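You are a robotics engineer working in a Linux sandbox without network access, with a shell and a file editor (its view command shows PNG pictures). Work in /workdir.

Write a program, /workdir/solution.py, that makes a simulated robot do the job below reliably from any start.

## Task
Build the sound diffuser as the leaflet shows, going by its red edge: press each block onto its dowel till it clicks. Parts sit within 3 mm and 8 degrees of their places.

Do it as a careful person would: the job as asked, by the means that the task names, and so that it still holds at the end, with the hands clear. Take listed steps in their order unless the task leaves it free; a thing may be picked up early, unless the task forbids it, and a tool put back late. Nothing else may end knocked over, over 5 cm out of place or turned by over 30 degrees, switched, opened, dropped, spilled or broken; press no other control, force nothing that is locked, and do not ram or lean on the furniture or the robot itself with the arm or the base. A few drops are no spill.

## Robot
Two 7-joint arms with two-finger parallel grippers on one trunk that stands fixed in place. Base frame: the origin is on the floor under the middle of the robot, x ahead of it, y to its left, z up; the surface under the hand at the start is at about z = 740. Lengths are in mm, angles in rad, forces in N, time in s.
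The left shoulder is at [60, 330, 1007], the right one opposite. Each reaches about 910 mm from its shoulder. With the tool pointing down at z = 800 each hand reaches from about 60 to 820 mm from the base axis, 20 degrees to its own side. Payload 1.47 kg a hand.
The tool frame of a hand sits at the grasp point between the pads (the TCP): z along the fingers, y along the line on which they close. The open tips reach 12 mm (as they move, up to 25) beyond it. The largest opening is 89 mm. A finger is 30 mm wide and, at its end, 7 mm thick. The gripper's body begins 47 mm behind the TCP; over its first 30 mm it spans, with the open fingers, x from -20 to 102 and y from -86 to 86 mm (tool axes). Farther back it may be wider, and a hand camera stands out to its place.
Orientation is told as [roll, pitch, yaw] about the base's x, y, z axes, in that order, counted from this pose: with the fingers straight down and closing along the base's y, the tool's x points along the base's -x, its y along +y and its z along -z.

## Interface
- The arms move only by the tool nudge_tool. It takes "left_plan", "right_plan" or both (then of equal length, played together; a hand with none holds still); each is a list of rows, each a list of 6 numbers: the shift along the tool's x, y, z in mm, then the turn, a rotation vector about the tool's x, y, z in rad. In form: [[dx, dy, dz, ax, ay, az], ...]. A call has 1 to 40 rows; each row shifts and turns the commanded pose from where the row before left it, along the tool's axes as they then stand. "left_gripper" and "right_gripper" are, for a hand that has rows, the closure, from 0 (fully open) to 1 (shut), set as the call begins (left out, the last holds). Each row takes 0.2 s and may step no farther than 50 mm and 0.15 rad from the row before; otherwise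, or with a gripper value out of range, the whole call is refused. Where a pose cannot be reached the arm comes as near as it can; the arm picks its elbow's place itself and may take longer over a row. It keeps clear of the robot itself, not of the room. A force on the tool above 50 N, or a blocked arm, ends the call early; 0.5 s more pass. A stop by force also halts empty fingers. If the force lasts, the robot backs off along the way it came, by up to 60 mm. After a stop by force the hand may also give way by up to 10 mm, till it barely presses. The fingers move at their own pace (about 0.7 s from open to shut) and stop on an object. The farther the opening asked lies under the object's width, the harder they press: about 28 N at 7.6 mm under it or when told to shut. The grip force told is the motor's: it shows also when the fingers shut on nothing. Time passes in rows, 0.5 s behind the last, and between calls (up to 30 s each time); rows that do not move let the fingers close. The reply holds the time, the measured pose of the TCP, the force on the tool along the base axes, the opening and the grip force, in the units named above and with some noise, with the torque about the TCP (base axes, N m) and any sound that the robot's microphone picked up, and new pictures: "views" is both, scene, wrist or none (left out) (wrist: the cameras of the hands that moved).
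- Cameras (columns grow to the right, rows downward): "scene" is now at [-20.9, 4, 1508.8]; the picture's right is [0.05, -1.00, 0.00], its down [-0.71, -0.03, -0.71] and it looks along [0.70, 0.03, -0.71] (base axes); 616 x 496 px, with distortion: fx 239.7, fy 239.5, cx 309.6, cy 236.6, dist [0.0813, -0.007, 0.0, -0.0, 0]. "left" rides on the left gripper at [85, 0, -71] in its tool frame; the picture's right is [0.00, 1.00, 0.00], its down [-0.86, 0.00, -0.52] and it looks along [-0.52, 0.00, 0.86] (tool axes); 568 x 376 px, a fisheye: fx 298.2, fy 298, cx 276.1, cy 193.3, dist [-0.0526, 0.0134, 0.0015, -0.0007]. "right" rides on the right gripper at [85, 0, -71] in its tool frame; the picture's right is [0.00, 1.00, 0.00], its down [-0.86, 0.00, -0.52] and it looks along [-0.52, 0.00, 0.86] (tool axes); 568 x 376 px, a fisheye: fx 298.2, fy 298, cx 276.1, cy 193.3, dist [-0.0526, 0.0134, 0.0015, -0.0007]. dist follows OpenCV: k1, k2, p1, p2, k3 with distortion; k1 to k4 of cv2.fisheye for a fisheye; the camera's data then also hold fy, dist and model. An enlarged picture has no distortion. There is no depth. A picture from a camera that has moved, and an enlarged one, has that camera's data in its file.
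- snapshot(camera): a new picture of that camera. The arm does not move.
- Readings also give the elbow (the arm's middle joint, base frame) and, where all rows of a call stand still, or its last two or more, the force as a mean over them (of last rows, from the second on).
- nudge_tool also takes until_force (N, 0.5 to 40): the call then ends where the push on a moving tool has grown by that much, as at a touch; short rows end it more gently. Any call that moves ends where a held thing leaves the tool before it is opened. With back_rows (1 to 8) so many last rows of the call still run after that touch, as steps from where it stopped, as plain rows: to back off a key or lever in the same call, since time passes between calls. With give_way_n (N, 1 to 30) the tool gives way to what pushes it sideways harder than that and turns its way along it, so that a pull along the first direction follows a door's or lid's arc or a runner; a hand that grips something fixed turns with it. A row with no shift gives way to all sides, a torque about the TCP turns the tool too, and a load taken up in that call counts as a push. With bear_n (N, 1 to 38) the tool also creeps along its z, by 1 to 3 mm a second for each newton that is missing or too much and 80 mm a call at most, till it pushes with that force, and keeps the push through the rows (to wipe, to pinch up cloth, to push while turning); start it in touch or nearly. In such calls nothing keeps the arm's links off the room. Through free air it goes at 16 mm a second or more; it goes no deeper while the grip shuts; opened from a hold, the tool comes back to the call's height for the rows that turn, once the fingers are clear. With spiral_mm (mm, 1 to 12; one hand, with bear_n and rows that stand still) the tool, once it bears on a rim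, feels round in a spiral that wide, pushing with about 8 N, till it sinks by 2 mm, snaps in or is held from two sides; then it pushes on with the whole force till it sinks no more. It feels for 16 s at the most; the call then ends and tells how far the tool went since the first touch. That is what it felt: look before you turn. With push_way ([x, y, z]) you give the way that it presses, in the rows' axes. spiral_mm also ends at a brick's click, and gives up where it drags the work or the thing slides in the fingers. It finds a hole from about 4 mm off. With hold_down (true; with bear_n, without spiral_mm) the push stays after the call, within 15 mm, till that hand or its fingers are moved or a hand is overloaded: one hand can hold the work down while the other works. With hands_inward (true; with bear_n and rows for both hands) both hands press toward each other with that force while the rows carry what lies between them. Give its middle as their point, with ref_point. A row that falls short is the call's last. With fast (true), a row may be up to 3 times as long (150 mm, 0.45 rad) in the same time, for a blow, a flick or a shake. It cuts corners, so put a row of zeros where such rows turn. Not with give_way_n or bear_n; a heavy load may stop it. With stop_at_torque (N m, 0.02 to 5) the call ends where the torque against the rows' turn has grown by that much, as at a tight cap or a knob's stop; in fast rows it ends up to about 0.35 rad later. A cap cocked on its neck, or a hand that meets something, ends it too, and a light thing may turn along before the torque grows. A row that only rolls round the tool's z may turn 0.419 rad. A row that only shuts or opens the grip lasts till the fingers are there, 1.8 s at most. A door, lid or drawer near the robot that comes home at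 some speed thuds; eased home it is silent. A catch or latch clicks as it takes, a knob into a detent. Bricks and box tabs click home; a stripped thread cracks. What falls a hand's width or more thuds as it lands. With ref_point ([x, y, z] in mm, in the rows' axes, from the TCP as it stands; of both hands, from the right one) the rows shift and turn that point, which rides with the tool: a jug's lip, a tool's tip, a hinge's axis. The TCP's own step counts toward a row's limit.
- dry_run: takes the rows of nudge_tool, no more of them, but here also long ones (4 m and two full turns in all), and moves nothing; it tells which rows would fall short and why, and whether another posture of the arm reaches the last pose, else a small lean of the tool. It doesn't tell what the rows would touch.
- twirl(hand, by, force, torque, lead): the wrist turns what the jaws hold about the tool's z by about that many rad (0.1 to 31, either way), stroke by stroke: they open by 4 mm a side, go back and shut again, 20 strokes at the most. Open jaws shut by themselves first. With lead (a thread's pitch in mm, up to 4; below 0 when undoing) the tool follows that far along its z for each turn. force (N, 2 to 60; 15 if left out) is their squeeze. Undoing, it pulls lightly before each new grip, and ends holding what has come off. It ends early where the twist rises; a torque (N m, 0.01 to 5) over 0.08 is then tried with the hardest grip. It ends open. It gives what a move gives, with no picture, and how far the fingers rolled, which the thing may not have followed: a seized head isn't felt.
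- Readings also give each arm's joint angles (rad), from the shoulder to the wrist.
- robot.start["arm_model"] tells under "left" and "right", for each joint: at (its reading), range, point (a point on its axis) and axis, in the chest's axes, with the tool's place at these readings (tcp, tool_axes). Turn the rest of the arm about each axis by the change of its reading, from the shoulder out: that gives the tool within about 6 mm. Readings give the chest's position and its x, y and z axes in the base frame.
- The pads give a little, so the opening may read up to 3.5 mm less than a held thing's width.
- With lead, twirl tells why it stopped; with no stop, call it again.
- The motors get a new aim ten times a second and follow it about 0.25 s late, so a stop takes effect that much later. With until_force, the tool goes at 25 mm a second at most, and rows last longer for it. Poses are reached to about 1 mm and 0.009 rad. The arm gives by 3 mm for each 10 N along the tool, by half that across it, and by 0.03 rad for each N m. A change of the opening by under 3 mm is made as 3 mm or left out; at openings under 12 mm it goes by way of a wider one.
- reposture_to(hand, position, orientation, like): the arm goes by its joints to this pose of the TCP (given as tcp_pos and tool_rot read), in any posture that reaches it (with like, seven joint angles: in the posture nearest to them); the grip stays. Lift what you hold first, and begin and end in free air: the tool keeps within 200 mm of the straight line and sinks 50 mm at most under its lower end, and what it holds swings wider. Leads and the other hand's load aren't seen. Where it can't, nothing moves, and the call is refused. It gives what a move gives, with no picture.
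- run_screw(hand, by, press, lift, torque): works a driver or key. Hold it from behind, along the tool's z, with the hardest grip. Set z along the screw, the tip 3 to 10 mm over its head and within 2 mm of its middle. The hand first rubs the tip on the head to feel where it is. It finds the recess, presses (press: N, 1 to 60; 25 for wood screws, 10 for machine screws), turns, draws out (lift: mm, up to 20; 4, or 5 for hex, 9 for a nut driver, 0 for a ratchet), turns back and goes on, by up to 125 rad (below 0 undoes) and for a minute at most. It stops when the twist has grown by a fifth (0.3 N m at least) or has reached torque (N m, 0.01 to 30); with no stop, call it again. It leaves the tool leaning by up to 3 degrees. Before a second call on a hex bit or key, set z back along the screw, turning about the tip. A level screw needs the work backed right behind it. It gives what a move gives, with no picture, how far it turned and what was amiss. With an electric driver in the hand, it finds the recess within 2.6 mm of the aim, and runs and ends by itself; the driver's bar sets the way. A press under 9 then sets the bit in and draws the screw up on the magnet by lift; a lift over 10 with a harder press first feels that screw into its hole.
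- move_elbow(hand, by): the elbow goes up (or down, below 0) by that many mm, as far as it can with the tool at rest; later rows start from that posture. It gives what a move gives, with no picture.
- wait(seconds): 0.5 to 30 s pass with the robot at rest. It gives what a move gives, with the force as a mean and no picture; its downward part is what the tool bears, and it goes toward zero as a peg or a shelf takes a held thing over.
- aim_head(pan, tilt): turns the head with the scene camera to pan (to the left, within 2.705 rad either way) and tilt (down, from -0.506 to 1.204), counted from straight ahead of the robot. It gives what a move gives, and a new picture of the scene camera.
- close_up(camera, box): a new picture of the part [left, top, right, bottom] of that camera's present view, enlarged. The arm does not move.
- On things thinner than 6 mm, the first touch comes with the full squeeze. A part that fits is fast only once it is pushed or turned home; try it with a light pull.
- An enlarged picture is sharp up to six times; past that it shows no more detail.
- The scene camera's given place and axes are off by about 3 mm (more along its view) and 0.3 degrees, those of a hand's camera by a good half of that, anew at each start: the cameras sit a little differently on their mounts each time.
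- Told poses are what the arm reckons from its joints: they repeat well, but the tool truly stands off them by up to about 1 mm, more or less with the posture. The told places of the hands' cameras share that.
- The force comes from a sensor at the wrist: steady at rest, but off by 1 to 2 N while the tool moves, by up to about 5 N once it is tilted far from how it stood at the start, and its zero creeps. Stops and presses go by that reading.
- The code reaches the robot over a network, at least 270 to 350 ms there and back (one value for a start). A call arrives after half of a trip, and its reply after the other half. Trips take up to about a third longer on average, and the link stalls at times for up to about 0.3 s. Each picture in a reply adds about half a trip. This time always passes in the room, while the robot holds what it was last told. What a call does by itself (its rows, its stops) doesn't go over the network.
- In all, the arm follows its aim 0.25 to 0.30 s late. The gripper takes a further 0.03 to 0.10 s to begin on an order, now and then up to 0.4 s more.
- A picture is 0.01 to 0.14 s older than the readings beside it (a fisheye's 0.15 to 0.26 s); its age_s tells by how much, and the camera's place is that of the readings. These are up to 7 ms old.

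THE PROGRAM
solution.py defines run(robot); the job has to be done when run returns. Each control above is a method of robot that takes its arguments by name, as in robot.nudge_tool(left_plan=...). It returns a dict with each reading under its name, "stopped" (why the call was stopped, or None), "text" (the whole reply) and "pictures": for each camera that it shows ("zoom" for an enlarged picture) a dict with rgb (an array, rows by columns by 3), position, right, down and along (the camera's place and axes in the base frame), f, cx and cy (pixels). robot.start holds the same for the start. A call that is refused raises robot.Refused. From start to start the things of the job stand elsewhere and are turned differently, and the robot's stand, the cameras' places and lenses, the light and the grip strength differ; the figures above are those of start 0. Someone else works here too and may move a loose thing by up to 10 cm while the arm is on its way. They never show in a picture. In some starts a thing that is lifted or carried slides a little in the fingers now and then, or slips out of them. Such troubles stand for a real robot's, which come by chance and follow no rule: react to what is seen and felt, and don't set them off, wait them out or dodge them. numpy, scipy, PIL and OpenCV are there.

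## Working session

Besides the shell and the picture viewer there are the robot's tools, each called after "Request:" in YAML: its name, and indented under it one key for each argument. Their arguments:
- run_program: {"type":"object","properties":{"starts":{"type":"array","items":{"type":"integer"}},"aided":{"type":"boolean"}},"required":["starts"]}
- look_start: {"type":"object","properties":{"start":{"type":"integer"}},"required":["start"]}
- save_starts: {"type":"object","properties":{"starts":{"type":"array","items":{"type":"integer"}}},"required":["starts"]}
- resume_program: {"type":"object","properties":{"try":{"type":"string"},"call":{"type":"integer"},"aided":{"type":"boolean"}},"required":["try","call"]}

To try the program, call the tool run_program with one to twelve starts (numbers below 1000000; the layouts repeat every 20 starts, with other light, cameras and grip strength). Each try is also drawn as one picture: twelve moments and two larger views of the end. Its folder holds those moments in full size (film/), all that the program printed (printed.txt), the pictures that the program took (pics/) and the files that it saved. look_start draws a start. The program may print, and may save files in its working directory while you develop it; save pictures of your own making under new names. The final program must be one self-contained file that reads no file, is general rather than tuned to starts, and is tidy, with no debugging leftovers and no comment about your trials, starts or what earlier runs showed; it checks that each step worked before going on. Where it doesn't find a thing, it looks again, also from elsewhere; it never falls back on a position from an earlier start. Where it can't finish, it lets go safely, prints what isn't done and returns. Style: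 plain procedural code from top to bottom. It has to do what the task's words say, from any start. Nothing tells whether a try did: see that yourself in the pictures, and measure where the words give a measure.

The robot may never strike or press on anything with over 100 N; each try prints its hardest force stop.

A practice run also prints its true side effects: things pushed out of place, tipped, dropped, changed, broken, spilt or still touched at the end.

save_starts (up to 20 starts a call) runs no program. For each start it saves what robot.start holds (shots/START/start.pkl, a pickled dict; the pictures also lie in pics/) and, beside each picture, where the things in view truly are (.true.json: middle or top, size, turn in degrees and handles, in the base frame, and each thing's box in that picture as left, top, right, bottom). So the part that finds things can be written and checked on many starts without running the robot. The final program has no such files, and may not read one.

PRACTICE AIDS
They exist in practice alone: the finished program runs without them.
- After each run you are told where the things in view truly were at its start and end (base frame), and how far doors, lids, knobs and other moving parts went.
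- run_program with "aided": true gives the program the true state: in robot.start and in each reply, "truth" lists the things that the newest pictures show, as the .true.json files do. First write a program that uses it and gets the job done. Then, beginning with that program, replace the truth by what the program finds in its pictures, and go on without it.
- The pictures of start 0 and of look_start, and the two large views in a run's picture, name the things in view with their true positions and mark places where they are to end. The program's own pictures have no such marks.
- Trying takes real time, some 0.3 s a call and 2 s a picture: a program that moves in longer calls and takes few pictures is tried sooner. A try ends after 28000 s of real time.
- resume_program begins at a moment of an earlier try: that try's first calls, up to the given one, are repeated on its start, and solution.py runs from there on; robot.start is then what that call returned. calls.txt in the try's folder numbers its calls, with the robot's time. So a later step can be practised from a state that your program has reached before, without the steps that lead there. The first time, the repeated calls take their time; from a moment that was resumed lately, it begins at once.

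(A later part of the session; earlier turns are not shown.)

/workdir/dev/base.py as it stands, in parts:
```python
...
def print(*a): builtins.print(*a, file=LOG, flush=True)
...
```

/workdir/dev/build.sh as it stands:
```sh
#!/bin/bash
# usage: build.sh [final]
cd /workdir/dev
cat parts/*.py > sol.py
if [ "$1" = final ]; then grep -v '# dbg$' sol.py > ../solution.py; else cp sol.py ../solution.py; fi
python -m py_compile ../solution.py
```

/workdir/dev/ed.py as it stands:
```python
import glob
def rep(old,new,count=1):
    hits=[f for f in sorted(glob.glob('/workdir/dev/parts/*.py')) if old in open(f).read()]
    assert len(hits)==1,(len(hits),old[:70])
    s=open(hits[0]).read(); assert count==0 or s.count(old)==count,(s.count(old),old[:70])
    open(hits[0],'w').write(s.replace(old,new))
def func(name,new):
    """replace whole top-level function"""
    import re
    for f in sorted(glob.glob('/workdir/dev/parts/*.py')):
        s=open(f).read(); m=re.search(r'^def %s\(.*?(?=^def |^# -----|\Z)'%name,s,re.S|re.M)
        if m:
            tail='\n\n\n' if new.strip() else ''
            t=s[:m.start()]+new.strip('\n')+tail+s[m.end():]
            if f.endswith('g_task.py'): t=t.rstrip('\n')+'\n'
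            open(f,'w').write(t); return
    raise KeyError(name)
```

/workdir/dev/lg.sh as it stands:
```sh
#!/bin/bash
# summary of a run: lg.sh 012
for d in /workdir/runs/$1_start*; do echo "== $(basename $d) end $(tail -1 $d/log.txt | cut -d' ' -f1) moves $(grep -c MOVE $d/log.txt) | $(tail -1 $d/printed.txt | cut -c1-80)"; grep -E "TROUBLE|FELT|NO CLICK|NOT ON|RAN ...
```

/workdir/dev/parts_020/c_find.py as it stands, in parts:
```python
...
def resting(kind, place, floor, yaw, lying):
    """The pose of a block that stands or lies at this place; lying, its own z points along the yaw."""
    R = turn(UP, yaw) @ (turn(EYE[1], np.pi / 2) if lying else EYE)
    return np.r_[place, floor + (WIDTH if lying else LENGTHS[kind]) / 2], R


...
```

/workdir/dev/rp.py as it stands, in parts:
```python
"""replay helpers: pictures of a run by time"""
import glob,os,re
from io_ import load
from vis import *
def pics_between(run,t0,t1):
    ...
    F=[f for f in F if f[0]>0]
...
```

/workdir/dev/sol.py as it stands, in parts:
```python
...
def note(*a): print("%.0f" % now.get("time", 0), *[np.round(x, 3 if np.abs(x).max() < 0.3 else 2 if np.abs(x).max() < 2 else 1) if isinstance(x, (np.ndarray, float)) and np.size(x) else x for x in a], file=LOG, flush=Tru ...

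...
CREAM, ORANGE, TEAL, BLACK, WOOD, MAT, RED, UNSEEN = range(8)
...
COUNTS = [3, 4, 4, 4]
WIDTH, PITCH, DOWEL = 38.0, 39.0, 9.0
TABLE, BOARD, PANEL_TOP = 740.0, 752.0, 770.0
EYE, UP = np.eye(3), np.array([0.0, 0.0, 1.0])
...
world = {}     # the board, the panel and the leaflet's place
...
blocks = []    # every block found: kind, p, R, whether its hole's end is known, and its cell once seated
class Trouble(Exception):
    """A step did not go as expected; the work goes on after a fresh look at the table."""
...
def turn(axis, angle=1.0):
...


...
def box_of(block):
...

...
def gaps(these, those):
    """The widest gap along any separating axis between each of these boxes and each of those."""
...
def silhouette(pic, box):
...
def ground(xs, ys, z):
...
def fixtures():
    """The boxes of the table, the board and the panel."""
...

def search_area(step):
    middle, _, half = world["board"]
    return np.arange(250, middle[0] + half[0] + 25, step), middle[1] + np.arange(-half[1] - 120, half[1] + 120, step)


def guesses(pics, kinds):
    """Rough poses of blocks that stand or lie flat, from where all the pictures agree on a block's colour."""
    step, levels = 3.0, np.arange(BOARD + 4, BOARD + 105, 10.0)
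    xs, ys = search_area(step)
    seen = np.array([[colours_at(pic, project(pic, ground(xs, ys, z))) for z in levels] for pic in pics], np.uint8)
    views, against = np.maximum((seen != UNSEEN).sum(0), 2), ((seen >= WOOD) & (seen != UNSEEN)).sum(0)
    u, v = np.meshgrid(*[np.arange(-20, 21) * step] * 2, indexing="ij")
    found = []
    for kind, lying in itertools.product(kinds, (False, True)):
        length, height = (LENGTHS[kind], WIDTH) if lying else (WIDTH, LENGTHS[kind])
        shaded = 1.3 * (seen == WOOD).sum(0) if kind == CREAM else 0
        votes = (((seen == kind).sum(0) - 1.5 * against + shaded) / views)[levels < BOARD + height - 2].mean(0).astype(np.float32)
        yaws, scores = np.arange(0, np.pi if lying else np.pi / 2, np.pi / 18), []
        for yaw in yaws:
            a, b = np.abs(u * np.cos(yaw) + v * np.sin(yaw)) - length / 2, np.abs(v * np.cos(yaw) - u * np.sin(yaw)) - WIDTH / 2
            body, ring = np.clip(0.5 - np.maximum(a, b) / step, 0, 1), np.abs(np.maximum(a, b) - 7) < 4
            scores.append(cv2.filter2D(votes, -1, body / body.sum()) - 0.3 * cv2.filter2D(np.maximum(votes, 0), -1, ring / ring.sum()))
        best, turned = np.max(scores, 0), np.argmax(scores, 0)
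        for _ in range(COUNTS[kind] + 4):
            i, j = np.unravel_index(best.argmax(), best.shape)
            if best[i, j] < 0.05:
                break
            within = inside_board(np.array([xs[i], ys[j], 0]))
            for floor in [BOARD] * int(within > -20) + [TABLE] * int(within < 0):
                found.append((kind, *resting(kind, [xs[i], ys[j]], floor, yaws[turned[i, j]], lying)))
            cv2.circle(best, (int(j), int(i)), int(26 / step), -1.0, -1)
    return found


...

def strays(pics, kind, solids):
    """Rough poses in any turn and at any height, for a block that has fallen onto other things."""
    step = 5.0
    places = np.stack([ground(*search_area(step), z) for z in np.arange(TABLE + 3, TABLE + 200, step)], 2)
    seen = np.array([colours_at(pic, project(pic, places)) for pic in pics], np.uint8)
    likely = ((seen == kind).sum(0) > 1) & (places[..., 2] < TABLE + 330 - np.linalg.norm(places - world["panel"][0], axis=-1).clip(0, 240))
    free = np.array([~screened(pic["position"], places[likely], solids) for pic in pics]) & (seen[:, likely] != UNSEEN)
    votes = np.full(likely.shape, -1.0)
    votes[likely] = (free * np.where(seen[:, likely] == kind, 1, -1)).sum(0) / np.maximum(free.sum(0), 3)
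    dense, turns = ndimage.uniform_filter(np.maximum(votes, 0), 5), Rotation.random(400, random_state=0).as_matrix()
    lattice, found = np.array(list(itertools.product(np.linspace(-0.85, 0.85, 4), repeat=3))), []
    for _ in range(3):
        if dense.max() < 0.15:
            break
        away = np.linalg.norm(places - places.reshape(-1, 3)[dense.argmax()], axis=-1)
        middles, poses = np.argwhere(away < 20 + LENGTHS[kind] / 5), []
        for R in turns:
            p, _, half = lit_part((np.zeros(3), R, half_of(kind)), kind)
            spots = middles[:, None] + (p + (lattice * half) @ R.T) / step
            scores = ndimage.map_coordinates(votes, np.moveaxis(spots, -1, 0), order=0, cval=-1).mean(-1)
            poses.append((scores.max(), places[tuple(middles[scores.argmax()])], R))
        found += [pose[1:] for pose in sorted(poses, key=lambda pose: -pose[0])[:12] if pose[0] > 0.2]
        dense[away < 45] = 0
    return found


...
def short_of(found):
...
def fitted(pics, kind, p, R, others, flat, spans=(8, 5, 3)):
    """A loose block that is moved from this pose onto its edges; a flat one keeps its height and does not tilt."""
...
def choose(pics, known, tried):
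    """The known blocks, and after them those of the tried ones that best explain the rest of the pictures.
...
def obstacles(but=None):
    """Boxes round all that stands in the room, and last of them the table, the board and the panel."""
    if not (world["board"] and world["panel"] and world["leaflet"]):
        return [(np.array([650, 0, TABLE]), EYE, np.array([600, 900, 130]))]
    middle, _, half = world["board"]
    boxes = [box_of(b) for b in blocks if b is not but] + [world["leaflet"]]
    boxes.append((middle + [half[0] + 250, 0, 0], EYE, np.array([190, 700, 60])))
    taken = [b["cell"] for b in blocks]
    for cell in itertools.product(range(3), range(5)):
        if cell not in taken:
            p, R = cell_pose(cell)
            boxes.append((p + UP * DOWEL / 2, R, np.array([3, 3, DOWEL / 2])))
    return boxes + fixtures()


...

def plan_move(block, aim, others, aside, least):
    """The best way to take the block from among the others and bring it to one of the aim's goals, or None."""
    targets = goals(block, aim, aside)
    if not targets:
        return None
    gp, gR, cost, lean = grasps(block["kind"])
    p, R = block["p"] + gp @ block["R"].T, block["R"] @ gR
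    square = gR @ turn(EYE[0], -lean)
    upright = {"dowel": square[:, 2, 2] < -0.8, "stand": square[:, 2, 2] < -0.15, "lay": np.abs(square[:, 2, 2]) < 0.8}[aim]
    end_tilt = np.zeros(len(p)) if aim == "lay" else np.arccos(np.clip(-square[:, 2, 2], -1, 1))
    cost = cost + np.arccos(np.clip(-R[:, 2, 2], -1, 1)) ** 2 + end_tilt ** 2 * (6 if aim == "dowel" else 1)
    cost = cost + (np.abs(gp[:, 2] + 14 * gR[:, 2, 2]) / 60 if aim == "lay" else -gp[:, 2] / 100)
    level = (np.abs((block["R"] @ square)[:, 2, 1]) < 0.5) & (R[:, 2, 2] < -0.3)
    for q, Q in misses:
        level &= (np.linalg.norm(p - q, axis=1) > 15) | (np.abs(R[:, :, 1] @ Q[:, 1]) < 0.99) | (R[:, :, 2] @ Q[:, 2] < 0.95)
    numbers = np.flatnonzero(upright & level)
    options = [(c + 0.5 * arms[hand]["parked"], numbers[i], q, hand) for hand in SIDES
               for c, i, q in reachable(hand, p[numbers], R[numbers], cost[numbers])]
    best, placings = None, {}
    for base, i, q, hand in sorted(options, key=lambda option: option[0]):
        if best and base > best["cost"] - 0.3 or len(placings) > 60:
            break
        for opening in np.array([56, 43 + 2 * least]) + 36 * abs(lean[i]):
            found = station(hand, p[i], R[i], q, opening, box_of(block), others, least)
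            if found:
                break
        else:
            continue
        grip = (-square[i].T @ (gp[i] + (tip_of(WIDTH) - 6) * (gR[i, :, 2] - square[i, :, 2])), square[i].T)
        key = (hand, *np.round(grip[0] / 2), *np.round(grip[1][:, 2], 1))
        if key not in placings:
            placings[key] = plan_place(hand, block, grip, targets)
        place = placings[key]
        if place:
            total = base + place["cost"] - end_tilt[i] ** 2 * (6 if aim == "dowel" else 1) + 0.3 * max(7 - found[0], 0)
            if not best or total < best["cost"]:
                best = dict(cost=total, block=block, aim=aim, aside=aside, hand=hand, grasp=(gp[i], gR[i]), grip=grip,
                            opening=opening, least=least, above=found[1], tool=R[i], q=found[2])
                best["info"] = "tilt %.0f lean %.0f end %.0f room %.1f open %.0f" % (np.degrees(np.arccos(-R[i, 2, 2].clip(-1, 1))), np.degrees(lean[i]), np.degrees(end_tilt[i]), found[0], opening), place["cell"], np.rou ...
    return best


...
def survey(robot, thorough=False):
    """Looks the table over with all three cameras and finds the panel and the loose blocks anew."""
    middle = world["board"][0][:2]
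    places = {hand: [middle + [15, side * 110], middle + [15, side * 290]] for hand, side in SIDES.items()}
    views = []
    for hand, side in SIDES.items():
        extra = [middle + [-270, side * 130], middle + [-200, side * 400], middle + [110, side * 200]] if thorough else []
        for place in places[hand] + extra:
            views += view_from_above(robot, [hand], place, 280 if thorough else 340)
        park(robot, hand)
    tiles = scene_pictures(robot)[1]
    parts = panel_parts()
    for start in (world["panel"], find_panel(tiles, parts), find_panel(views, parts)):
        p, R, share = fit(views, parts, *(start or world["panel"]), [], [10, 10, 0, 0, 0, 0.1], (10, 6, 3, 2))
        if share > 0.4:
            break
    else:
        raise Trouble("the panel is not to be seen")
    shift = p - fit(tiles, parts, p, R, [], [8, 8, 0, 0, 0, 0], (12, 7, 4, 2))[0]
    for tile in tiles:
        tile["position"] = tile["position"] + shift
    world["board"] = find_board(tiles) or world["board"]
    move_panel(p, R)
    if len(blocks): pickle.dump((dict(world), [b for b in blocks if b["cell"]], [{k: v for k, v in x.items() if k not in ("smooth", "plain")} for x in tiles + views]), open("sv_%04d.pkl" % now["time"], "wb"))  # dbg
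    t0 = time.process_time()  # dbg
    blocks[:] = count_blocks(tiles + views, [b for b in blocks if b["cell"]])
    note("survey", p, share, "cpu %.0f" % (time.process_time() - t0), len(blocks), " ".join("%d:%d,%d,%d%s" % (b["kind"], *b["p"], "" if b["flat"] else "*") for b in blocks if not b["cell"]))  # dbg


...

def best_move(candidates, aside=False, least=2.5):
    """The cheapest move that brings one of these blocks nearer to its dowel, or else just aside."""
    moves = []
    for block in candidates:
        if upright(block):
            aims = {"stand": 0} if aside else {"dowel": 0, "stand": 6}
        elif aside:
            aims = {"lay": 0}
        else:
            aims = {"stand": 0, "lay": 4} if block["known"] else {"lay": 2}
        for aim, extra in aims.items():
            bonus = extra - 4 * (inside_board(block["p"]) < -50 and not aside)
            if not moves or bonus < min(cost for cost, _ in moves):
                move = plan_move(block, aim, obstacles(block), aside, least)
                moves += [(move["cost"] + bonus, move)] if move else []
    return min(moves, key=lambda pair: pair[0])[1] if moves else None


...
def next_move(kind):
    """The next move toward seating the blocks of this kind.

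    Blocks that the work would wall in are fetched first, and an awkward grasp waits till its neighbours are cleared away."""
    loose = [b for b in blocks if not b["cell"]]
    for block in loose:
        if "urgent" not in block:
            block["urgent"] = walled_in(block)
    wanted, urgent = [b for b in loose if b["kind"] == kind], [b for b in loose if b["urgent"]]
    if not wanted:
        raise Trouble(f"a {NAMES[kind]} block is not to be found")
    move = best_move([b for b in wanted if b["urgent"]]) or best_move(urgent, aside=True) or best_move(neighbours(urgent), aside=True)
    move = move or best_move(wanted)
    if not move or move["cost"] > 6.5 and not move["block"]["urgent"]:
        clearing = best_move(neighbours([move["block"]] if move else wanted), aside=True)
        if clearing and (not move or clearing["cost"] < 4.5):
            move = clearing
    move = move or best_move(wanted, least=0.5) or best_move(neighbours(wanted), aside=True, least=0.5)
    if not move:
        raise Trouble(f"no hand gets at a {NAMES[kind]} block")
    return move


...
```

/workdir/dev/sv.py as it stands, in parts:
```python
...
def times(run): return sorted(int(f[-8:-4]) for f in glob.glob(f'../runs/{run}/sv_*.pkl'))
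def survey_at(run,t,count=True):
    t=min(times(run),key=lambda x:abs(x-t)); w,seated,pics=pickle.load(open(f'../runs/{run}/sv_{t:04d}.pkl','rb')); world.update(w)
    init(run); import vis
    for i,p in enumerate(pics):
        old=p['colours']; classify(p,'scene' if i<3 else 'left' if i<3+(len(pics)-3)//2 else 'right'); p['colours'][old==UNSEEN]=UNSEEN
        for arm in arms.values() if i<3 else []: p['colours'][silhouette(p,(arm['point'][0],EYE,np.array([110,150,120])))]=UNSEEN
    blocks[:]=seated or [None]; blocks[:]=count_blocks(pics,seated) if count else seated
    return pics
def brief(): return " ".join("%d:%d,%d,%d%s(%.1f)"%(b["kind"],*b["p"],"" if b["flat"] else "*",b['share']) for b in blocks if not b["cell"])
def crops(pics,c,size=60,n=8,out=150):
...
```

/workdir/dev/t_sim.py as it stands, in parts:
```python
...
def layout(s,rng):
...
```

```bash
cd /workdir/dev; cat parts/b_pics.py; cat t_sim.py
```

```text
# ---------------------------------------------------------------- pictures

def project(pic, points):
    d = np.asarray(points, float) - pic["position"]
    x, y, z = d @ pic["right"], d @ pic["down"], d @ pic["along"]
    k = pic.get("dist")
    if k is not None and pic["model"] == "fisheye":
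        r = np.hypot(x, y) + 1e-9
        t = np.minimum(np.arctan2(r, z), 1.7)
        scale = t * np.polyval([k[3], k[2], k[1], k[0], 1], t * t) / r
    else:
        z = np.maximum(z, 1.0)
        scale = 1 / z if k is None else np.polyval([k[4], k[1], k[0], 1], np.minimum((x * x + y * y) / z ** 2, 4)) / z
    return np.stack([pic["cx"] + pic["f"] * x * scale, pic["cy"] + pic.get("fy", pic["f"]) * y * scale], -1)


def sample(image, spots):
    """The image at these pixel places (an array of rows by columns by 2), smoothly between pixels."""
    return cv2.remap(image, spots.astype(np.float32), None, cv2.INTER_LINEAR, borderMode=cv2.BORDER_REPLICATE)


def colours_at(pic, spots):
    u, v = np.moveaxis(np.rint(spots).astype(int), -1, 0)
    h, w = pic["colours"].shape
    inside = (u >= 0) & (u < w) & (v >= 0) & (v < h)
    return np.where(inside, pic["colours"][np.clip(v, 0, h - 1), np.clip(u, 0, w - 1)], UNSEEN)


def edge_points(half, step=4.0):
    """Points along a box's twelve edges, each with its edge's direction and the normals of its two faces."""
    rows = []
    for k, a, b in itertools.product(range(3), (1, -1), (1, -1)):
        along, one, two = EYE[k], a * EYE[k - 1], b * EYE[k - 2]
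        count = int(2 * half[k] / step)
        rows += [(half * (one + two + t * along), along, one, two) for t in (np.arange(count) * 2 + 1) / max(count, 1) - 1]
    return np.array(rows).swapaxes(0, 1)


def silhouette(pic, box):
    p, R, half = box
    corners = np.array(list(itertools.product((-1, 0, 1), repeat=3))) * half
    mask = np.zeros(pic["rgb"].shape[:2], np.uint8)
    spots = np.clip(project(pic, p + corners @ R.T), -3000, 3000)
    cv2.fillConvexPoly(mask, cv2.convexHull(np.rint(spots * 4).astype(np.int32)), 1, shift=2)
    return mask > 0


def shades(rgb):
    """Warmth, greenness and brightness of each pixel, all logarithmic."""
    r, g, b = np.moveaxis(np.log(rgb + 3), -1, 0)
    return r - b, g - (r + b) / 2, (r + g + b) / 3


def classify(pic, camera):
    """Adds each pixel's colour to the picture. The wood and the mat in a camera's first picture tell its cast."""
    pic["smooth"] = cv2.GaussianBlur(pic["rgb"].astype(np.float32), (0, 0), 0.8)
    warm, green, bright = shades(cv2.GaussianBlur(pic["smooth"], (0, 0), 0.8))
    v, u = np.indices(warm.shape)
    unseen = (np.hypot(u - pic["cx"], v - pic["cy"]) > 0.95 * pic["f"]) & (pic.get("model") == "fisheye")
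    plain = ~unseen & (np.abs(green - 0.02) < 0.09) & (bright > 3.7)
    if camera not in casts:
        tried, some = np.arange(-0.5, 0.2, 0.01), warm[plain][::5]
        support = [np.mean(np.abs(some - c) < 0.025) * np.mean(np.abs(some - c - 0.71) < 0.1) for c in tried]
        casts[camera] = tried[np.argmax(support)]
    warm = warm - casts[camera]
    wood, mat = plain & (np.abs(warm - 0.71) < 0.1), plain & (np.abs(warm) < 0.06)
    bright = bright - np.median(np.r_[bright[wood], bright[mat] + 0.5, 5.0])
    green = green - np.median(np.r_[green[wood] - 0.04, green[mat], 0.0])
    pale = np.median(np.r_[warm[wood], 0.73]) - 0.14 - 0.25 * np.maximum(bright, 0)
    colours = np.select(
        [unseen, (green > 0.14) & (warm < -0.05) | (green > 0.27), (warm > 0.14) & (warm < 1.05) & (bright < -1.2) | (warm < 1.1) & (bright < -1.7),
         (green < -0.22) & (warm > 0.6),
         (warm > 0.75) & (warm - 3 * green > 0.93 - 0.1 * bright), warm < 0.14,
         (warm < 0.41) & (bright < -0.4), warm < pale],
        [UNSEEN, TEAL, BLACK, RED, ORANGE, MAT, BLACK, CREAM], WOOD)
    pic["colours"] = colours.astype(np.uint8)
    return pic


def edge_marks(pic, parts, p, R, others, span):
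    """Finds the model's visible edges in the picture within span mm: model points, normals, offsets, weights."""
    marks = []
    others = list(others) + [(p + R @ middle, R, half - 0.3) for middle, half, _ in parts if half[2] > 1 and len(parts) > 2]
    for middle, half, colour in parts:
        points, along, one, two = edge_points(half)
        points = points + middle
        P = p + points @ R.T
        sight = unit(pic["position"] - P)
        face_one, face_two = ((n @ R.T * sight).sum(1) for n in (one, two))
        spots = project(pic, P)
        inner = np.minimum(face_one, face_two) > 0
        keep = np.where(inner, np.minimum(face_one, face_two) > 0.12, np.maximum(face_one, face_two) > 0)
        keep &= (colours_at(pic, spots) != UNSEEN) & ~screened(pic["position"], P, others)
        if not keep.any():
            continue
        outward = np.where((face_one < face_two)[:, None], one, two)
        points, P, spots, inner, along, outward = (x[keep] for x in (points, P, spots, inner, along, outward))
        tangent = unit(project(pic, P + along @ R.T) - spots)
        normal = tangent[:, ::-1] * [1, -1]
        normal *= np.where((normal * (project(pic, P + outward @ R.T) - spots)).sum(1) < 0, -1, 1)[:, None]
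        scale = pic["f"] / np.linalg.norm(P - pic["position"], axis=1).mean()
        reach = max(2.5, span * scale)
        steps = np.arange(-int(reach) - 4, int(reach) + 5)
        lines = spots[:, None] + steps[None, :, None] * normal[:, None]
        profile = np.mean([sample(pic["smooth"], lines + t * scale * tangent[:, None]) for t in (-1.5, -0.7, 0, 0.7, 1.5)], 0)
        slope = np.linalg.norm(np.gradient(profile, axis=1), axis=2)
        seen = colours_at(pic, lines)
        inside, outside = np.roll(seen == colour, 3, 1), np.roll(seen == colour, -3, 1)
        likely = (0.15 + inside) * np.where(inner[:, None], 0.15 + outside, 1.15 - 0.6 * outside)
        peak = (slope >= np.roll(slope, 1, 1)) & (slope >= np.roll(slope, -1, 1)) & (np.abs(steps) <= reach)
        peak &= (np.roll(seen, 2, 1) != UNSEEN) & (np.roll(seen, -2, 1) != UNSEEN)
        merit = peak * likely * np.sqrt(slope) * np.exp(-0.7 * (steps / reach) ** 2)
        rows, best = np.arange(len(P)), np.clip(merit.argmax(1), 1, len(steps) - 2)
        before, top, after = (slope[rows, best + k] for k in (-1, 0, 1))
        offset = steps[best] + np.clip(0.5 * (before - after) / np.minimum(before - 2 * top + after, -1e-6), -0.5, 0.5)
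        weight = (merit[rows, best] > 0) * np.minimum(likely[rows, best], 1) * np.clip((top - 1) / 6, 0, 1)
        marks.append(np.c_[points, normal, (spots * normal).sum(1) + offset, weight, np.full(len(P), scale), ~inner])
    return np.vstack(marks) if marks else np.zeros((0, 9))


def fit(pics, parts, p, R, others, doubt, spans=(7, 4, 2, 1.2), axes=EYE):
    """Moves a model onto its edges in the pictures. doubt is how far its pose may be off along and about the axes.

    Returns the pose and the share of its outline that then lies on edges."""
    def pose_at(x):
        return p + axes @ x[:3], turn(axes @ x[3:]) @ R

    def misses(x):
        q, Q = pose_at(x)
        return np.concatenate([(project(pic, q + m[:, :3] @ Q.T) * m[:, 3:5]).sum(1) - m[:, 5] for pic, m in zip(pics, marks)])

    x, doubt, nudge = np.zeros(6), np.array(doubt, float) + 1e-6, np.diag([0.1] * 3 + [0.002] * 3)
    for span in spans:
        marks = [edge_marks(pic, parts, *pose_at(x), others, span) for pic in pics]
        weight, scale, outer = np.vstack(marks)[:, 6:].T
        if outer.sum() < 12:
            return p, R, 0.0
        miss, step = misses(x), np.zeros(6)
        J = np.array([(misses(x + d) - miss) / d.sum() for d in nudge]).T
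        for width in (0.6, 0.4, 0.25, 0.25):
            noise = np.maximum(width * span * scale, 0.6)
            w = weight / (1 + ((miss + J @ step) / noise) ** 2) ** 2 / np.maximum(scale, 1) ** 2
            step = -np.linalg.solve(J.T * w @ J + np.diag(doubt ** -2), J.T @ (w * miss) + x / doubt ** 2)
        x = x + step
    on_edge = (np.abs(misses(x)) < np.maximum(1.2 * scale, 1.3)) & (weight > 0.1)
    return *pose_at(x), on_edge[outer > 0].mean()


def block_parts(kind):
    return [(np.zeros(3), half_of(kind), kind)]


"""kinematic run of the planner on true layouts"""
from vis import *
import time,sys,pickle,os,json,glob,re,ast
st=pickle.load(open('/workdir/shots/0/start.pkl','rb')); now.update(st); learn_arms(st)
KIND=dict(short=0,low=1,high=2,tall=3)
def layout(s,rng):
    seen={}
    for f in glob.glob(f'../shots/{s}/pics/*.true.json'):
        for t in json.load(open(f))['things']: seen[(t['name'],tuple(t['centre']))]=t
    B=[]; W={}
    for t in seen.values():
        if 'panel' in t['name']: W['panel']=(np.r_[t['centre'][:2],PANEL_TOP],turn(UP,np.radians((t['yaw']+90+90)%180-90-90)))
        elif 'block' in t['name']:
            k=KIND[t['name'].split()[0]]; p,R=resting(k,t['centre'][:2],BOARD,np.radians(t['yaw']),t['tilt']>45)
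            if t['tilt']>45 and rng.random()<.5: R=R@turn(EYE[0],np.pi)
            B.append(dict(kind=k,p=p,R=R,flat=True,share=1,known=False,cell=None))
    runs=[d for d in sorted(glob.glob('../runs/0*_start*')) if int(d.split('start')[1])%20==s]
    sv=[f for d in runs for f in sorted(glob.glob(d+'/sv_*.pkl'))]; lay=[f for f in glob.glob('lay*.pkl') if int(f[3:-4])%20==s]
    w=pickle.load(open((sv+lay)[0],'rb'))[0] if sv+lay else None
    if w: W.update({k:w[k] for k in('board','leaflet','figure')}); W['panel']=(W['panel'][0],max(W['panel'][1]@turn(UP,np.arange(4)*np.pi/2),key=lambda Q:np.trace(Q.T@w['panel'][1])))
    else:
        figs=[l for d in runs if os.path.exists(d+'/log.txt') for l in open(d+'/log.txt') if ' figure ' in l]
        W['figure']=np.array(ast.literal_eval(re.search(r'\[\[.*\]\]',figs[0])[0])) if figs else rng.permutation(np.repeat(range(4),COUNTS)).reshape(3,5)
        W['board']=(np.r_[W['panel'][0][:2]+[75,0],746],EYE,BOARD_HALF); W['leaflet']=(W['board'][0]+[330,100,114],EYE,np.array([50,150,125.]))
    return W,B
def play(rng,verbose=False):
    n=0; ok=True
    for kind in range(4):
        for _ in range(30):
            if not free_cells(kind): break
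            try: m=next_move(kind)
            except Trouble as e: print('  FAIL',e,[b['p'].round() for b in blocks if b['kind']==kind and not b['cell']]); ok=False; break
            b=m['block']
            if not (upright(b) or b['known'] or m['aside']): b['known']=True; continue
            pl=plan_place(m['hand'],b,m['grip'],goals(b,m['aim'],m['aside'])); n+=1
            if verbose or m['cost']>5 or m['aside'] or m['least']<2 or m['aim']=='lay' and inside_board(b['p'])<-50: print('  ',b['kind'],b['p'].round(),m['aim'],'aside'*m['aside'],m['hand'],round(m['cost'],1),*m['info'][:2],pl['p'].round())
            b.update(p=pl['p'],R=pl['R'],cell=pl['cell'],urgent=False)
            for h in SIDES: arms[h]['parked']=h!=m['hand']
        else: print('  LOOP',kind); ok=False
    return n,ok
if __name__=='__main__':
    np.set_printoptions(suppress=True)
    for s in [int(a) for a in sys.argv[1:]] or range(20):
        rng=np.random.default_rng(s); w,B=layout(s,rng); world.update(w); blocks[:]=B; t0=time.time()
        print(s,'moves %d ok %s'%play(rng,len(sys.argv)==2),'time %.0f'%(time.time()-t0),flush=True)
```

```bash
cd /workdir/dev; cat > t1.py <<'E'
from sv import *
print(times('020_start40'))
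pics=survey_at('020_start40',2500,count=False)
print(len(pics),world['board'][0],world['leaflet'][0],world['leaflet'][2])
ims=crops(pics,np.array([913,-181,770.]),size=110,n=6,out=250)
cv2.imwrite('m.png',np.hstack(ims))
E
rm -f m.png; python t1.py; grep -E "TROUBLE|MOVE|survey" ../runs/020_start40/log.txt | tail -32 | cut -c1-150
```

```text
[236, 309, 524, 598, 904, 976, 1116, 1182, 1403, 1463, 1623, 1681, 2017, 2081, 2317, 2378, 2507, 2571, 2612, 2675, 2743, 2813, 2851, 2916, 2956, 3022, 3056, 3122, 3191, 3258]
7 [675. -51. 746.] [1010.6  163.5  853.7] [ 50.  220.7 125. ]
2237 MOVE 3 [815 160 771] [ 0.3 -1.  -0. ] known lay  left 3.8 tilt 30 lean 0 end 0 room 7.0 open 56 None cpu 1.1
2278 MOVE 3 [355   0 759] [0.9 0.5 0. ] known stand  left 1.92 tilt 20 lean 0 end 70 room 6.8 open 56 None cpu 0.5
2292 TROUBLE the left hand was stopped: stopped in row 3 (left hand): the held thing left the tool; the commanded pose is now the measured one
2317 survey [621.7 -40.8 770. ] 0.49 cpu 6 14 3:355,0,759
2378 survey [622.8 -42.  770. ] 0.54 cpu 7 14 3:357,-1,758
2378 MOVE 3 [358  -1 759] [0.9 0.5 0. ]  lay  right 1.29 tilt 0 lean 0 end 0 room 9.0 open 56 None cpu 1.5
2410 MOVE 3 [355  -1 759] [0.9 0.5 0. ] known stand  left 1.91 tilt 20 lean 0 end 70 room 6.8 open 56 None cpu 0.6
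2441 MOVE 3 [416   0 792] [0. 0. 1.]  dowel  left 0.55 tilt 10 lean 0 end 10 room 9.0 open 56 (1, 2) cpu 0.3
2484 TROUBLE a tall block is not to be found
2508 survey [622.1 -41.5 770. ] 0.52 cpu 6 14 
2572 survey [622.8 -41.8 770. ] 0.53 cpu 13 14 
2572 TROUBLE a tall block is not to be found
2612 survey [621.9 -41.  770. ] 0.5 cpu 7 14 
2675 survey [622.7 -41.7 770. ] 0.55 cpu 12 14 
2675 TROUBLE a tall block is not to be found
2744 survey [622.5 -41.5 770. ] 0.48 cpu 12 14 
2744 TROUBLE a tall block is not to be found
2813 survey [622.7 -41.9 770. ] 0.56 cpu 12 14 
2813 TROUBLE a tall block is not to be found
2852 survey [622.1 -41.6 770. ] 0.51 cpu 10 14 
2916 survey [622.7 -41.8 770. ] 0.49 cpu 11 14 
2916 TROUBLE a tall block is not to be found
2956 survey [622.  -40.7 770. ] 0.51 cpu 8 14 
3022 survey [622.6 -42.  770. ] 0.55 cpu 11 14 
3022 TROUBLE a tall block is not to be found
3057 survey [622.1 -40.7 770. ] 0.49 cpu 9 14 
3122 survey [622.4 -41.5 770. ] 0.53 cpu 12 14 
3122 TROUBLE a tall block is not to be found
3191 survey [622.6 -41.9 770. ] 0.55 cpu 11 14 
3191 TROUBLE a tall block is not to be found
3258 survey [622.7 -42.  770. ] 0.55 cpu 10 14 
3258 TROUBLE a tall block is not to be found
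```

View /workdir/dev/m.png

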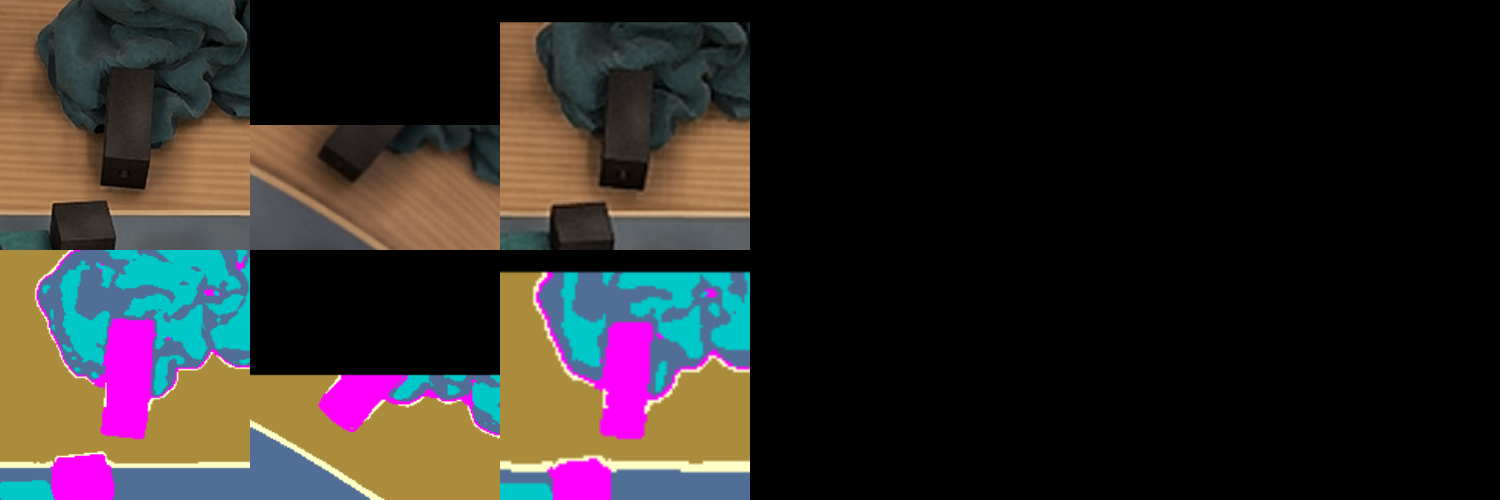

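```bash
cd /workdir/dev; cat > e1.py <<'E'
from ed import *
func('search_area','''
def search_area(step, behind):
    """Steps along x and y over the table up to the board's far edge, or behind it."""
    middle, _, half = world["board"]
    span = middle[0] + half[0] + np.array([-40, 180]) if behind else (250, middle[0] + half[0] + 25)
    return np.arange(*span, step), middle[1] + np.arange(-half[1] - 120, half[1] + 120, step)
''')
rep('def guesses(pics, kinds):','def guesses(pics, kinds, behind):')
rep('xs, ys = search_area(step)','xs, ys = search_area(step, behind)')
rep('def strays(pics, kind, solids):','def strays(pics, kind, solids, behind):')
rep('ground(*search_area(step), z)','ground(*search_area(step, behind), z)')
func('count_blocks','''
def count_blocks(pics, known, behind=False):
    """The known blocks and all further ones that the pictures show. Once the work has begun, a poor fit may be a fallen block.

    Behind the board lie other things, which a block may rest on; there only a good fit counts."""
    tried = [fitted(pics, kind, p, R, known, True) for kind, p, R in guesses(pics, short_of(known), behind)]
    sure = known + [b for b in choose(pics, known, tried)[len(known):] if b["share"] > (0.7 if blocks else 0.4)]
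    solids = [box_of(b) for b in sure] + fixtures()
    for kind in short_of(sure):
        tried += [fitted(pics, kind, p, R, sure, False, (10, 7, 5, 3)) for p, R in strays(pics, kind, solids, behind)]
    highest, poorest = (40, 0.6) if behind else (DOWEL + 3, 0.0)
    return choose(pics, sure, [b for b in tried if -6 < gaps([box_of(b)], solids).min() < highest and b["share"] >= poorest])
''')
rep('''    note("survey", p, share,''','''    if thorough and short_of(blocks):
        blocks[:] = count_blocks(tiles + views, list(blocks), behind=True)
    note("survey", p, share,''')
rep('''    boxes.append((middle + [half[0] + 250, 0, 0], EYE, np.array([190, 700, 60])))
''','''    clutter = max([middle[0] + half[0] + 60] + [b["p"][0] + 45 for b in blocks])
    boxes.append((np.r_[clutter + 190, middle[1:]], EYE, np.array([190, 700, 60])))
''')
rep('''def plan_move(block, aim, others, aside, least):
    """The best way to take the block from among the others and bring it to one of the aim's goals, or None."""
''','''def plan_move(block, aim, others, aside, least, skew=0.0):
    """The best way to take the block from among the others and bring it to one of the aim's goals, or None.

    With a skew the hand comes turned by that angle, wide open, and the block turns into line as the fingers shut."""
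''')
rep('''    p, R = block["p"] + gp @ block["R"].T, block["R"] @ gR
    square''','''    askew = block["R"].T @ turn(UP, skew) @ block["R"]
    p, R = block["p"] + gp @ (block["R"] @ askew).T, block["R"] @ askew @ gR
    square''')
rep('''in np.array([56, 43 + 2 * least]) + 36 * abs(lean[i]):''','''in np.minimum(np.array([56, 43 + 2 * least]) + 36 * abs(lean[i]) + 50 * abs(skew), 86):''')
rep('''hand=hand, grasp=(gp[i], gR[i]), grip=grip,
                            opening=opening,''','''hand=hand, grasp=(askew @ gp[i], askew @ gR[i]),
                            grip=grip, opening=opening,''')
rep('def best_move(candidates, aside=False, least=2.5):','def best_move(candidates, aside=False, least=2.5, skew=0.0):')
rep('plan_move(block, aim, obstacles(block), aside, least)','plan_move(block, aim, obstacles(block), aside, least, skew)')
rep('''    if not move:
        raise Trouble(f"no hand gets''','''    for skew in (0.3, -0.3, 0.6, -0.6):
        move = move or best_move(wanted, aside=True, least=1.5, skew=skew)
    if not move:
        raise Trouble(f"no hand gets''')
E
python e1.py && ./build.sh && cat > t1.py <<'E'
from sv import *
for t in (1182,2378,2571,2675,2813):
    pics=survey_at('020_start40',t); t0=time.time(); a=brief()
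    blocks[:]=count_blocks(pics,list(blocks),True)
    print(t,len(pics),a,'|',brief(),'%.0f'%(time.time()-t0))
b=blocks[-1]; print(b['R'])
m=next_move(3); print(m['aim'],m['hand'],m['cost'],m['info'],m['least'])
ims=crops(pics,np.array([913,-181,770.]),size=110,n=6,out=250)
cv2.imwrite('m.png',np.hstack(ims))
E
rm -f m.png; python t1.py
```

```text
1182 13 2:707,109,771(0.7) 3:791,-300,771(0.8) 2:733,240,771(0.9) 3:817,155,770(0.9) 3:797,-226,771(0.7) 2:441,88,758(0.9) 3:761,182,804(0.8) 2:730,-213,771(0.7) | 2:707,109,771(0.7) 3:791,-300,771(0.8) 2:733,240,771(0.9) 3:817,155,770(0.9) 3:797,-226,771(0.7) 2:441,88,758(0.9) 3:761,182,804(0.8) 2:730,-213,771(0.7) 0
2378 13 3:357,-1,758(0.9) | 3:357,-1,758(0.9) 3:911,-182,771*(0.8) 7
2571 13  | 3:918,-184,759(0.6) 7
2675 13  | 3:913,-181,771*(0.7) 7
2813 13  | 3:911,-182,772*(0.8) 7
[[-0.2 -0.1  1. ]
 [ 0.  -1.  -0.1]
 [ 1.   0.   0.2]]
lay right 2.6087216054981766 ('tilt 31 lean 0 end 0 room 7.0 open 56', None, [0.2, 1.3, 0.0, 0.7, -0.3, 0.7, -2.6]) 2.5
```

View /workdir/dev/m.png

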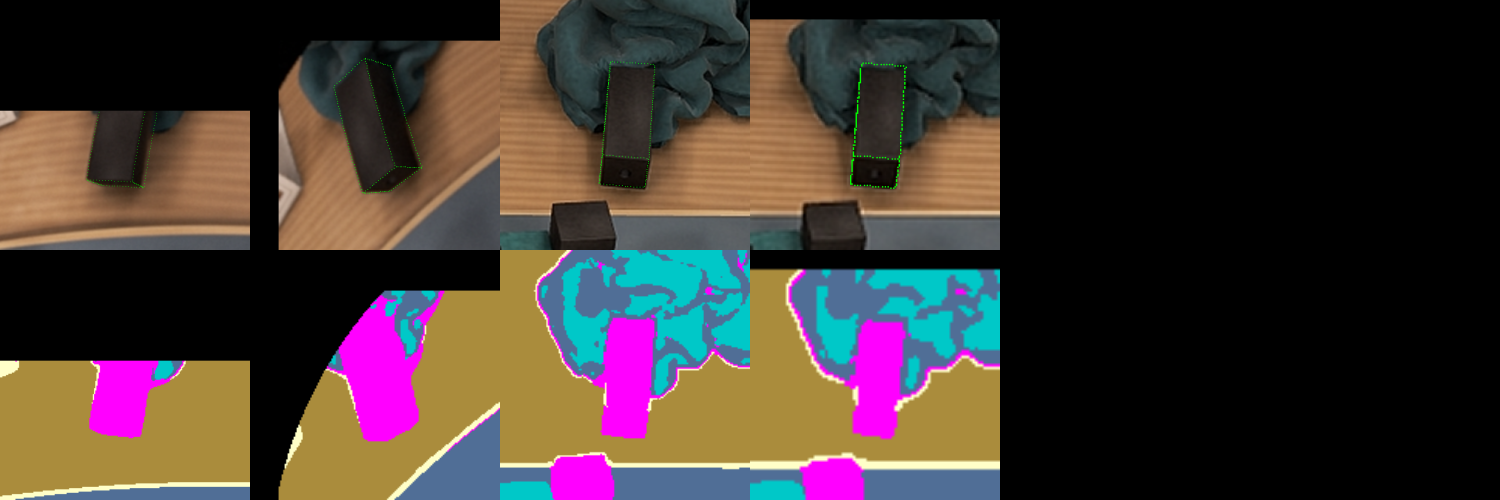

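```bash
cd /workdir/dev; cat > t_behind.py <<'E'
from sv import *
import os
runs=sorted(glob.glob('../runs/020_*')+glob.glob('../runs/014_*')+glob.glob('../runs/013_*'))[int(sys.argv[1])::2]
for d in runs:
    run=os.path.basename(d); fs=[f for f in sorted(glob.glob(d+'/sv_*.pkl'),key=os.path.getsize,reverse=True)][:1]
    for f in fs:
        t=int(f[-8:-4]); pics=survey_at(run,t); t0=time.time(); edge=world['board'][0][0]+150
        keep=[dict(b,kind=b['kind']) for b in blocks]
        COUNTS[:]=[c+2 for c in COUNTS]
        out=count_blocks(pics,keep,True)[len(keep):]
        COUNTS[:]=[c-2 for c in COUNTS]
        print(run,t,len(pics),len(keep),'edge %.0f'%edge,' '.join("%d:%d,%d,%d%s(%.2f)"%(b["kind"],*b["p"],"" if b["flat"] else "*",b['share']) for b in out),'%.0fs'%(time.time()-t0),flush=True)
E
(python t_behind.py 0 > o0.txt 2>&1 &) ; timeout 570 python t_behind.py 1 > o1.txt 2>&1; cat o0.txt o1.txt
```

```text
014_start10 1685 13 15 edge 804 0:883,228,788*(0.63) 0:986,112,759(0.66) 15s
014_start13 2410 13 15 edge 816 0:980,-51,801*(0.66) 15s
014_start15 2840 13 15 edge 827 3:967,186,789*(0.68) 18s
014_start17 1324 13 15 edge 824 0:1001,117,755(0.68) 13s
014_start4 1307 13 15 edge 827 3:957,186,801*(0.65) 17s
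014_start7 3044 13 13 edge 826 0:985,391,759(0.62) 0:1001,302,758(0.59) 0:985,155,758(0.61) 15s
020_start18 303 7 15 edge 817 0:931,37,759(0.64) 0:1002,36,759(0.71) 13s
020_start42 1034 13 15 edge 825  19s
020_start49 1338 13 15 edge 855 0:965,43,755(0.62) 16s
020_start59 733 7 15 edge 825 0:994,76,758(0.71) 12s
014_start11 3957 13 15 edge 821 0:970,3,783*(0.60) 0:939,185,758(0.59) 15s
014_start14 2383 13 15 edge 821 0:966,266,782*(0.64) 0:934,118,758(0.66) 16s
014_start16 3403 13 15 edge 812  16s
014_start5 1872 13 15 edge 826  14s
014_start8 1380 13 15 edge 818 0:963,-17,759(0.62) 13s
020_start35 674 13 15 edge 825 3:971,185,787*(0.76) 18s
020_start40 2675 13 14 edge 825 3:913,-181,771*(0.73) 0:968,114,758(0.62) 21s
020_start46 282 7 15 edge 826 0:936,28,804*(0.60) 10s
020_start52 1545 13 15 edge 826  18s
020_start64 770 13 15 edge 823  17s
```

```bash
cd /workdir/dev; cat > e1.py <<'E'
from ed import *
rep('''    sure = known + [b for b in choose''','''    tried = [b for b in tried if gaps([box_of(b)], [world["leaflet"]]) > -6]
    sure = known + [b for b in choose''')
rep('''    solids = [box_of(b) for b in sure] + fixtures()
''','''    solids = [box_of(b) for b in sure] + fixtures() + [world["leaflet"]]
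''')
E
python e1.py && ./build.sh; (python t_behind.py 0 > o0.txt 2>&1 &) ; timeout 570 python t_behind.py 1 > o1.txt 2>&1; sleep 20; cat o0.txt o1.txt | grep :
```

```text
014_start10 1685 13 15 edge 804 0:880,310,766*(0.66) 17s
014_start13 2410 13 15 edge 816 0:919,-43,811*(0.63) 17s
014_start7 3044 13 13 edge 826 0:937,53,811*(0.79) 17s
020_start18 303 7 15 edge 817 0:886,41,797*(0.62) 13s
020_start40 2675 13 14 edge 825 3:913,-181,771*(0.73) 21s
020_start46 282 7 15 edge 826 0:922,28,806*(0.72) 10s
```

```bash
cd /workdir/dev; cat > e1.py <<'E'
from ed import *
rep('''    tried = [b for b in tried if gaps([box_of(b)], [world["leaflet"]]) > -6]
''','')
rep(''' + fixtures() + [world["leaflet"]]
''',''' + fixtures()
''')
rep('''    if thorough and short_of(blocks):
''','''    if thorough and short_of(blocks):
        for pic in tiles + views:
            pic["colours"][silhouette(pic, world["leaflet"])] = UNSEEN
''')
rep('(40, 0.6) if behind','(25, 0.6) if behind')
E
python e1.py && ./build.sh; sed -i 's/        keep=\[dict/        for p in pics: p["colours"][silhouette(p,world["leaflet"])]=UNSEEN\n        keep=[dict/' t_behind.py;  (python t_behind.py 0 > o0.txt 2>&1 &) ; timeout 570 python t_behind.py 1 > o1.txt 2>&1; sleep 20; cat o0.txt o1.txt | grep :; cat o0.txt o1.txt | wc -l
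```

```text
014_start15 2840 13 15 edge 827 0:1005,-40,759(0.77) 10s
020_start40 2675 13 14 edge 825 3:913,-181,771*(0.73) 14s
20
```

```bash
cd /workdir/dev; sed -i 's/np.array(\[-40, 180\]) if behind/np.array([-40, 145]) if behind/' parts/c_find.py; ./build.sh; cat > t_skew.py <<'E'
from t_sim import *
np.set_printoptions(suppress=True)
rng=np.random.default_rng(0); w,B=layout(0,rng); world.update(w); print(w['board'][0])
for k in (3,1):
  for x in (850,875,900):
    row=[]
    for y in (-300,-150,-30):
        for yaw in (90,70):
            p,R=resting(k,[x,y],TABLE,np.radians(yaw),True); blocks[:]=[dict(kind=k,p=p,R=R,flat=True,share=1,known=False,cell=None)]
            try: m=next_move(k); row.append('%.0f/%.0f'%(m['opening'],m['cost']))
            except Trouble: row.append('--')
    print(k,x,row)
E
python t_skew.py
```

```text
[672. -50. 746.]
3 850 ['79/10', '64/10', '86/10', '64/10', '86/7', '71/5']
3 875 ['86/9', '52/11', '86/7', '64/11', '86/7', '--']
3 900 ['86/10', '79/9', '86/7', '71/7', '86/12', '--']
1 850 ['69/10', '64/10', '86/9', '86/2', '--', '86/3']
1 875 ['86/9', '52/11', '86/9', '52/11', '--', '52/12']
1 900 ['86/10', '79/9', '86/10', '79/10', '--', '79/11']
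```

Request:
run_program:
  starts: [60]

```text
start 60: the program ran to its end; ended at 1902 s after 1099 calls; force stops 0; side effects: none; picture: runs/021_start60/film.png
truly, at the start (base frame, mm): diffuser backing panel middle [616.0, -50.0, 765.0], turned -90.0 degrees; tall diffuser block middle [815.0, 156.0, 771.0], turned -71.0 degrees; tall diffuser block middle [796.0, -227.0, 771.0], turned 73.0 degrees; tall diffuser block middle [759.0, 182.0, 804.0], turned -90.0 degrees; tall diffuser block middle [790.0, -301.0, 771.0], turned -81.0 degrees; high diffuser block middle [705.0, 111.0, 771.0], turned 31.0 degrees; high diffuser block middle [729.0, -214.0, 771.0], turned -94.0 degrees; high diffuser block middle [731.0, 241.0, 771.0], turned -70.0 degrees; high diffuser block middle [674.0, -308.0, 771.0], turned 109.0 degrees; low diffuser block middle [651.0, -379.0, 771.0], turned 176.0 degrees; low diffuser block middle [739.0, 319.0, 771.0], turned 70.0 degrees; low diffuser block middle [575.0, 117.0, 771.0], turned 36.0 degrees; low diffuser block middle [610.0, -224.0, 771.0], turned -148.0 degrees; short diffuser block middle [592.0, 224.0, 767.0], turned 80.0 degrees; short diffuser block middle [575.0, -285.0, 767.0], turned 170.0 degrees; short diffuser block middle [626.0, 286.0, 767.0], turned -178.0 degrees
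truly, at the end (base frame, mm): diffuser backing panel middle [618.0, -50.0, 765.0], turned -90.0 degrees; tall diffuser block middle [588.0, -89.0, 823.0], turned 90.0 degrees; tall diffuser block middle [627.0, -50.0, 823.0], turned 0.0 degrees; tall diffuser block middle [666.0, -11.0, 823.0], turned -90.0 degrees; tall diffuser block middle [666.0, -128.0, 823.0], turned 0.0 degrees; high diffuser block middle [627.0, -128.0, 810.0], turned -1.0 degrees; high diffuser block middle [588.0, 28.0, 810.0], turned -91.0 degrees; high diffuser block middle [666.0, 28.0, 810.0], turned 90.0 degrees; high diffuser block middle [666.0, -89.0, 810.0], turned -90.0 degrees; low diffuser block middle [627.0, 28.0, 798.0], turned 0.0 degrees; low diffuser block middle [588.0, -128.0, 798.0], turned 90.0 degrees; low diffuser block middle [666.0, -50.0, 798.0], turned 180.0 degrees; low diffuser block middle [588.0, -11.0, 798.0], turned 0.0 degrees; short diffuser block middle [627.0, -89.0, 785.0], turned 0.0 degrees; short diffuser block middle [627.0, -11.0, 785.0], turned 90.0 degrees; short diffuser block middle [588.0, -50.0, 785.0], turned 180.0 degrees
Looking again: a short block is not where it was
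Looking again: the left hand was stopped: stopped in row 3 (left hand): the held thing left the tool; the commanded pose is now the measured one
Looking again: a block slipped out of the fingers
Looking again: a block slipped out of the fingers
Looking again: a tall block is not where it was
All 15 blocks have clicked onto their dowels.
```

```bash
cd /workdir/dev; N=20 ./lg.sh 021; grep -E "travel" ../runs/021_start60/log.txt | awk '{print $NF}' | sort -n | awk '{a[NR]=$1} END{print NR, a[1], a[int(NR/2)], a[NR]}'; grep -E "travel" ../runs/021_start60/log.txt | grep -oE "room [-a-z0-9.]+" | sort | uniq -c | sort -k3 -n | head -8
```

```text
== 021_start60 end 1898 moves 55 | All 15 blocks have clicked onto their dowels.
96 TROUBLE a short block is not where it was
211      reply: stopped in row 2 (left hand): it sank and bears again, or is held from two sides; the commanded pose is now the me
211    FELT 0.96 [-1.71 -0.43] [-0.5  0.   1.1] []
459      reply: stopped in row 2 (right hand): it sank and bears again, or is held from two sides; the commanded pose is now the m
459    FELT 1.04 [-0.95 -0.51] [-0.4  0.4  1.1] []
873    grip ODD [-15.3   0.    1.2] [0.264] 0.56 38.1
879    grip ODD [ 0.21  0.12 -0.53] [0.022] 0.7 38.1
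995      reply: stopped in row 3 (left hand): the held thing left the tool; the commanded pose is now the measured one []
995 TROUBLE the left hand was stopped: stopped in row 3 (left hand): the held thing left the tool; the commanded pose is now the m
1227      reply: stopped (right hand): the held thing left the tool; the commanded pose is now the measured one []
1227 TROUBLE a block slipped out of the fingers
1372    grip ODD [-0.1  -0.83 -1.79] [0.] 0.72 38.1
1470      reply: stopped (right hand): the held thing left the tool; the commanded pose is now the measured one ['heard: thud']
1470 TROUBLE a block slipped out of the fingers
1620    grip ODD [-0.3  0.4 19.1] [0.3] 0.72 38.1
1651 TROUBLE a tall block is not where it was
195 829 981 1112
      1 room 8.6
      9 room 12.0
      1 room 12.9
      1 room 14.2
      1 room 16.5
      1 room 16.7
      1 room 17.2
      1 room 17.5
```

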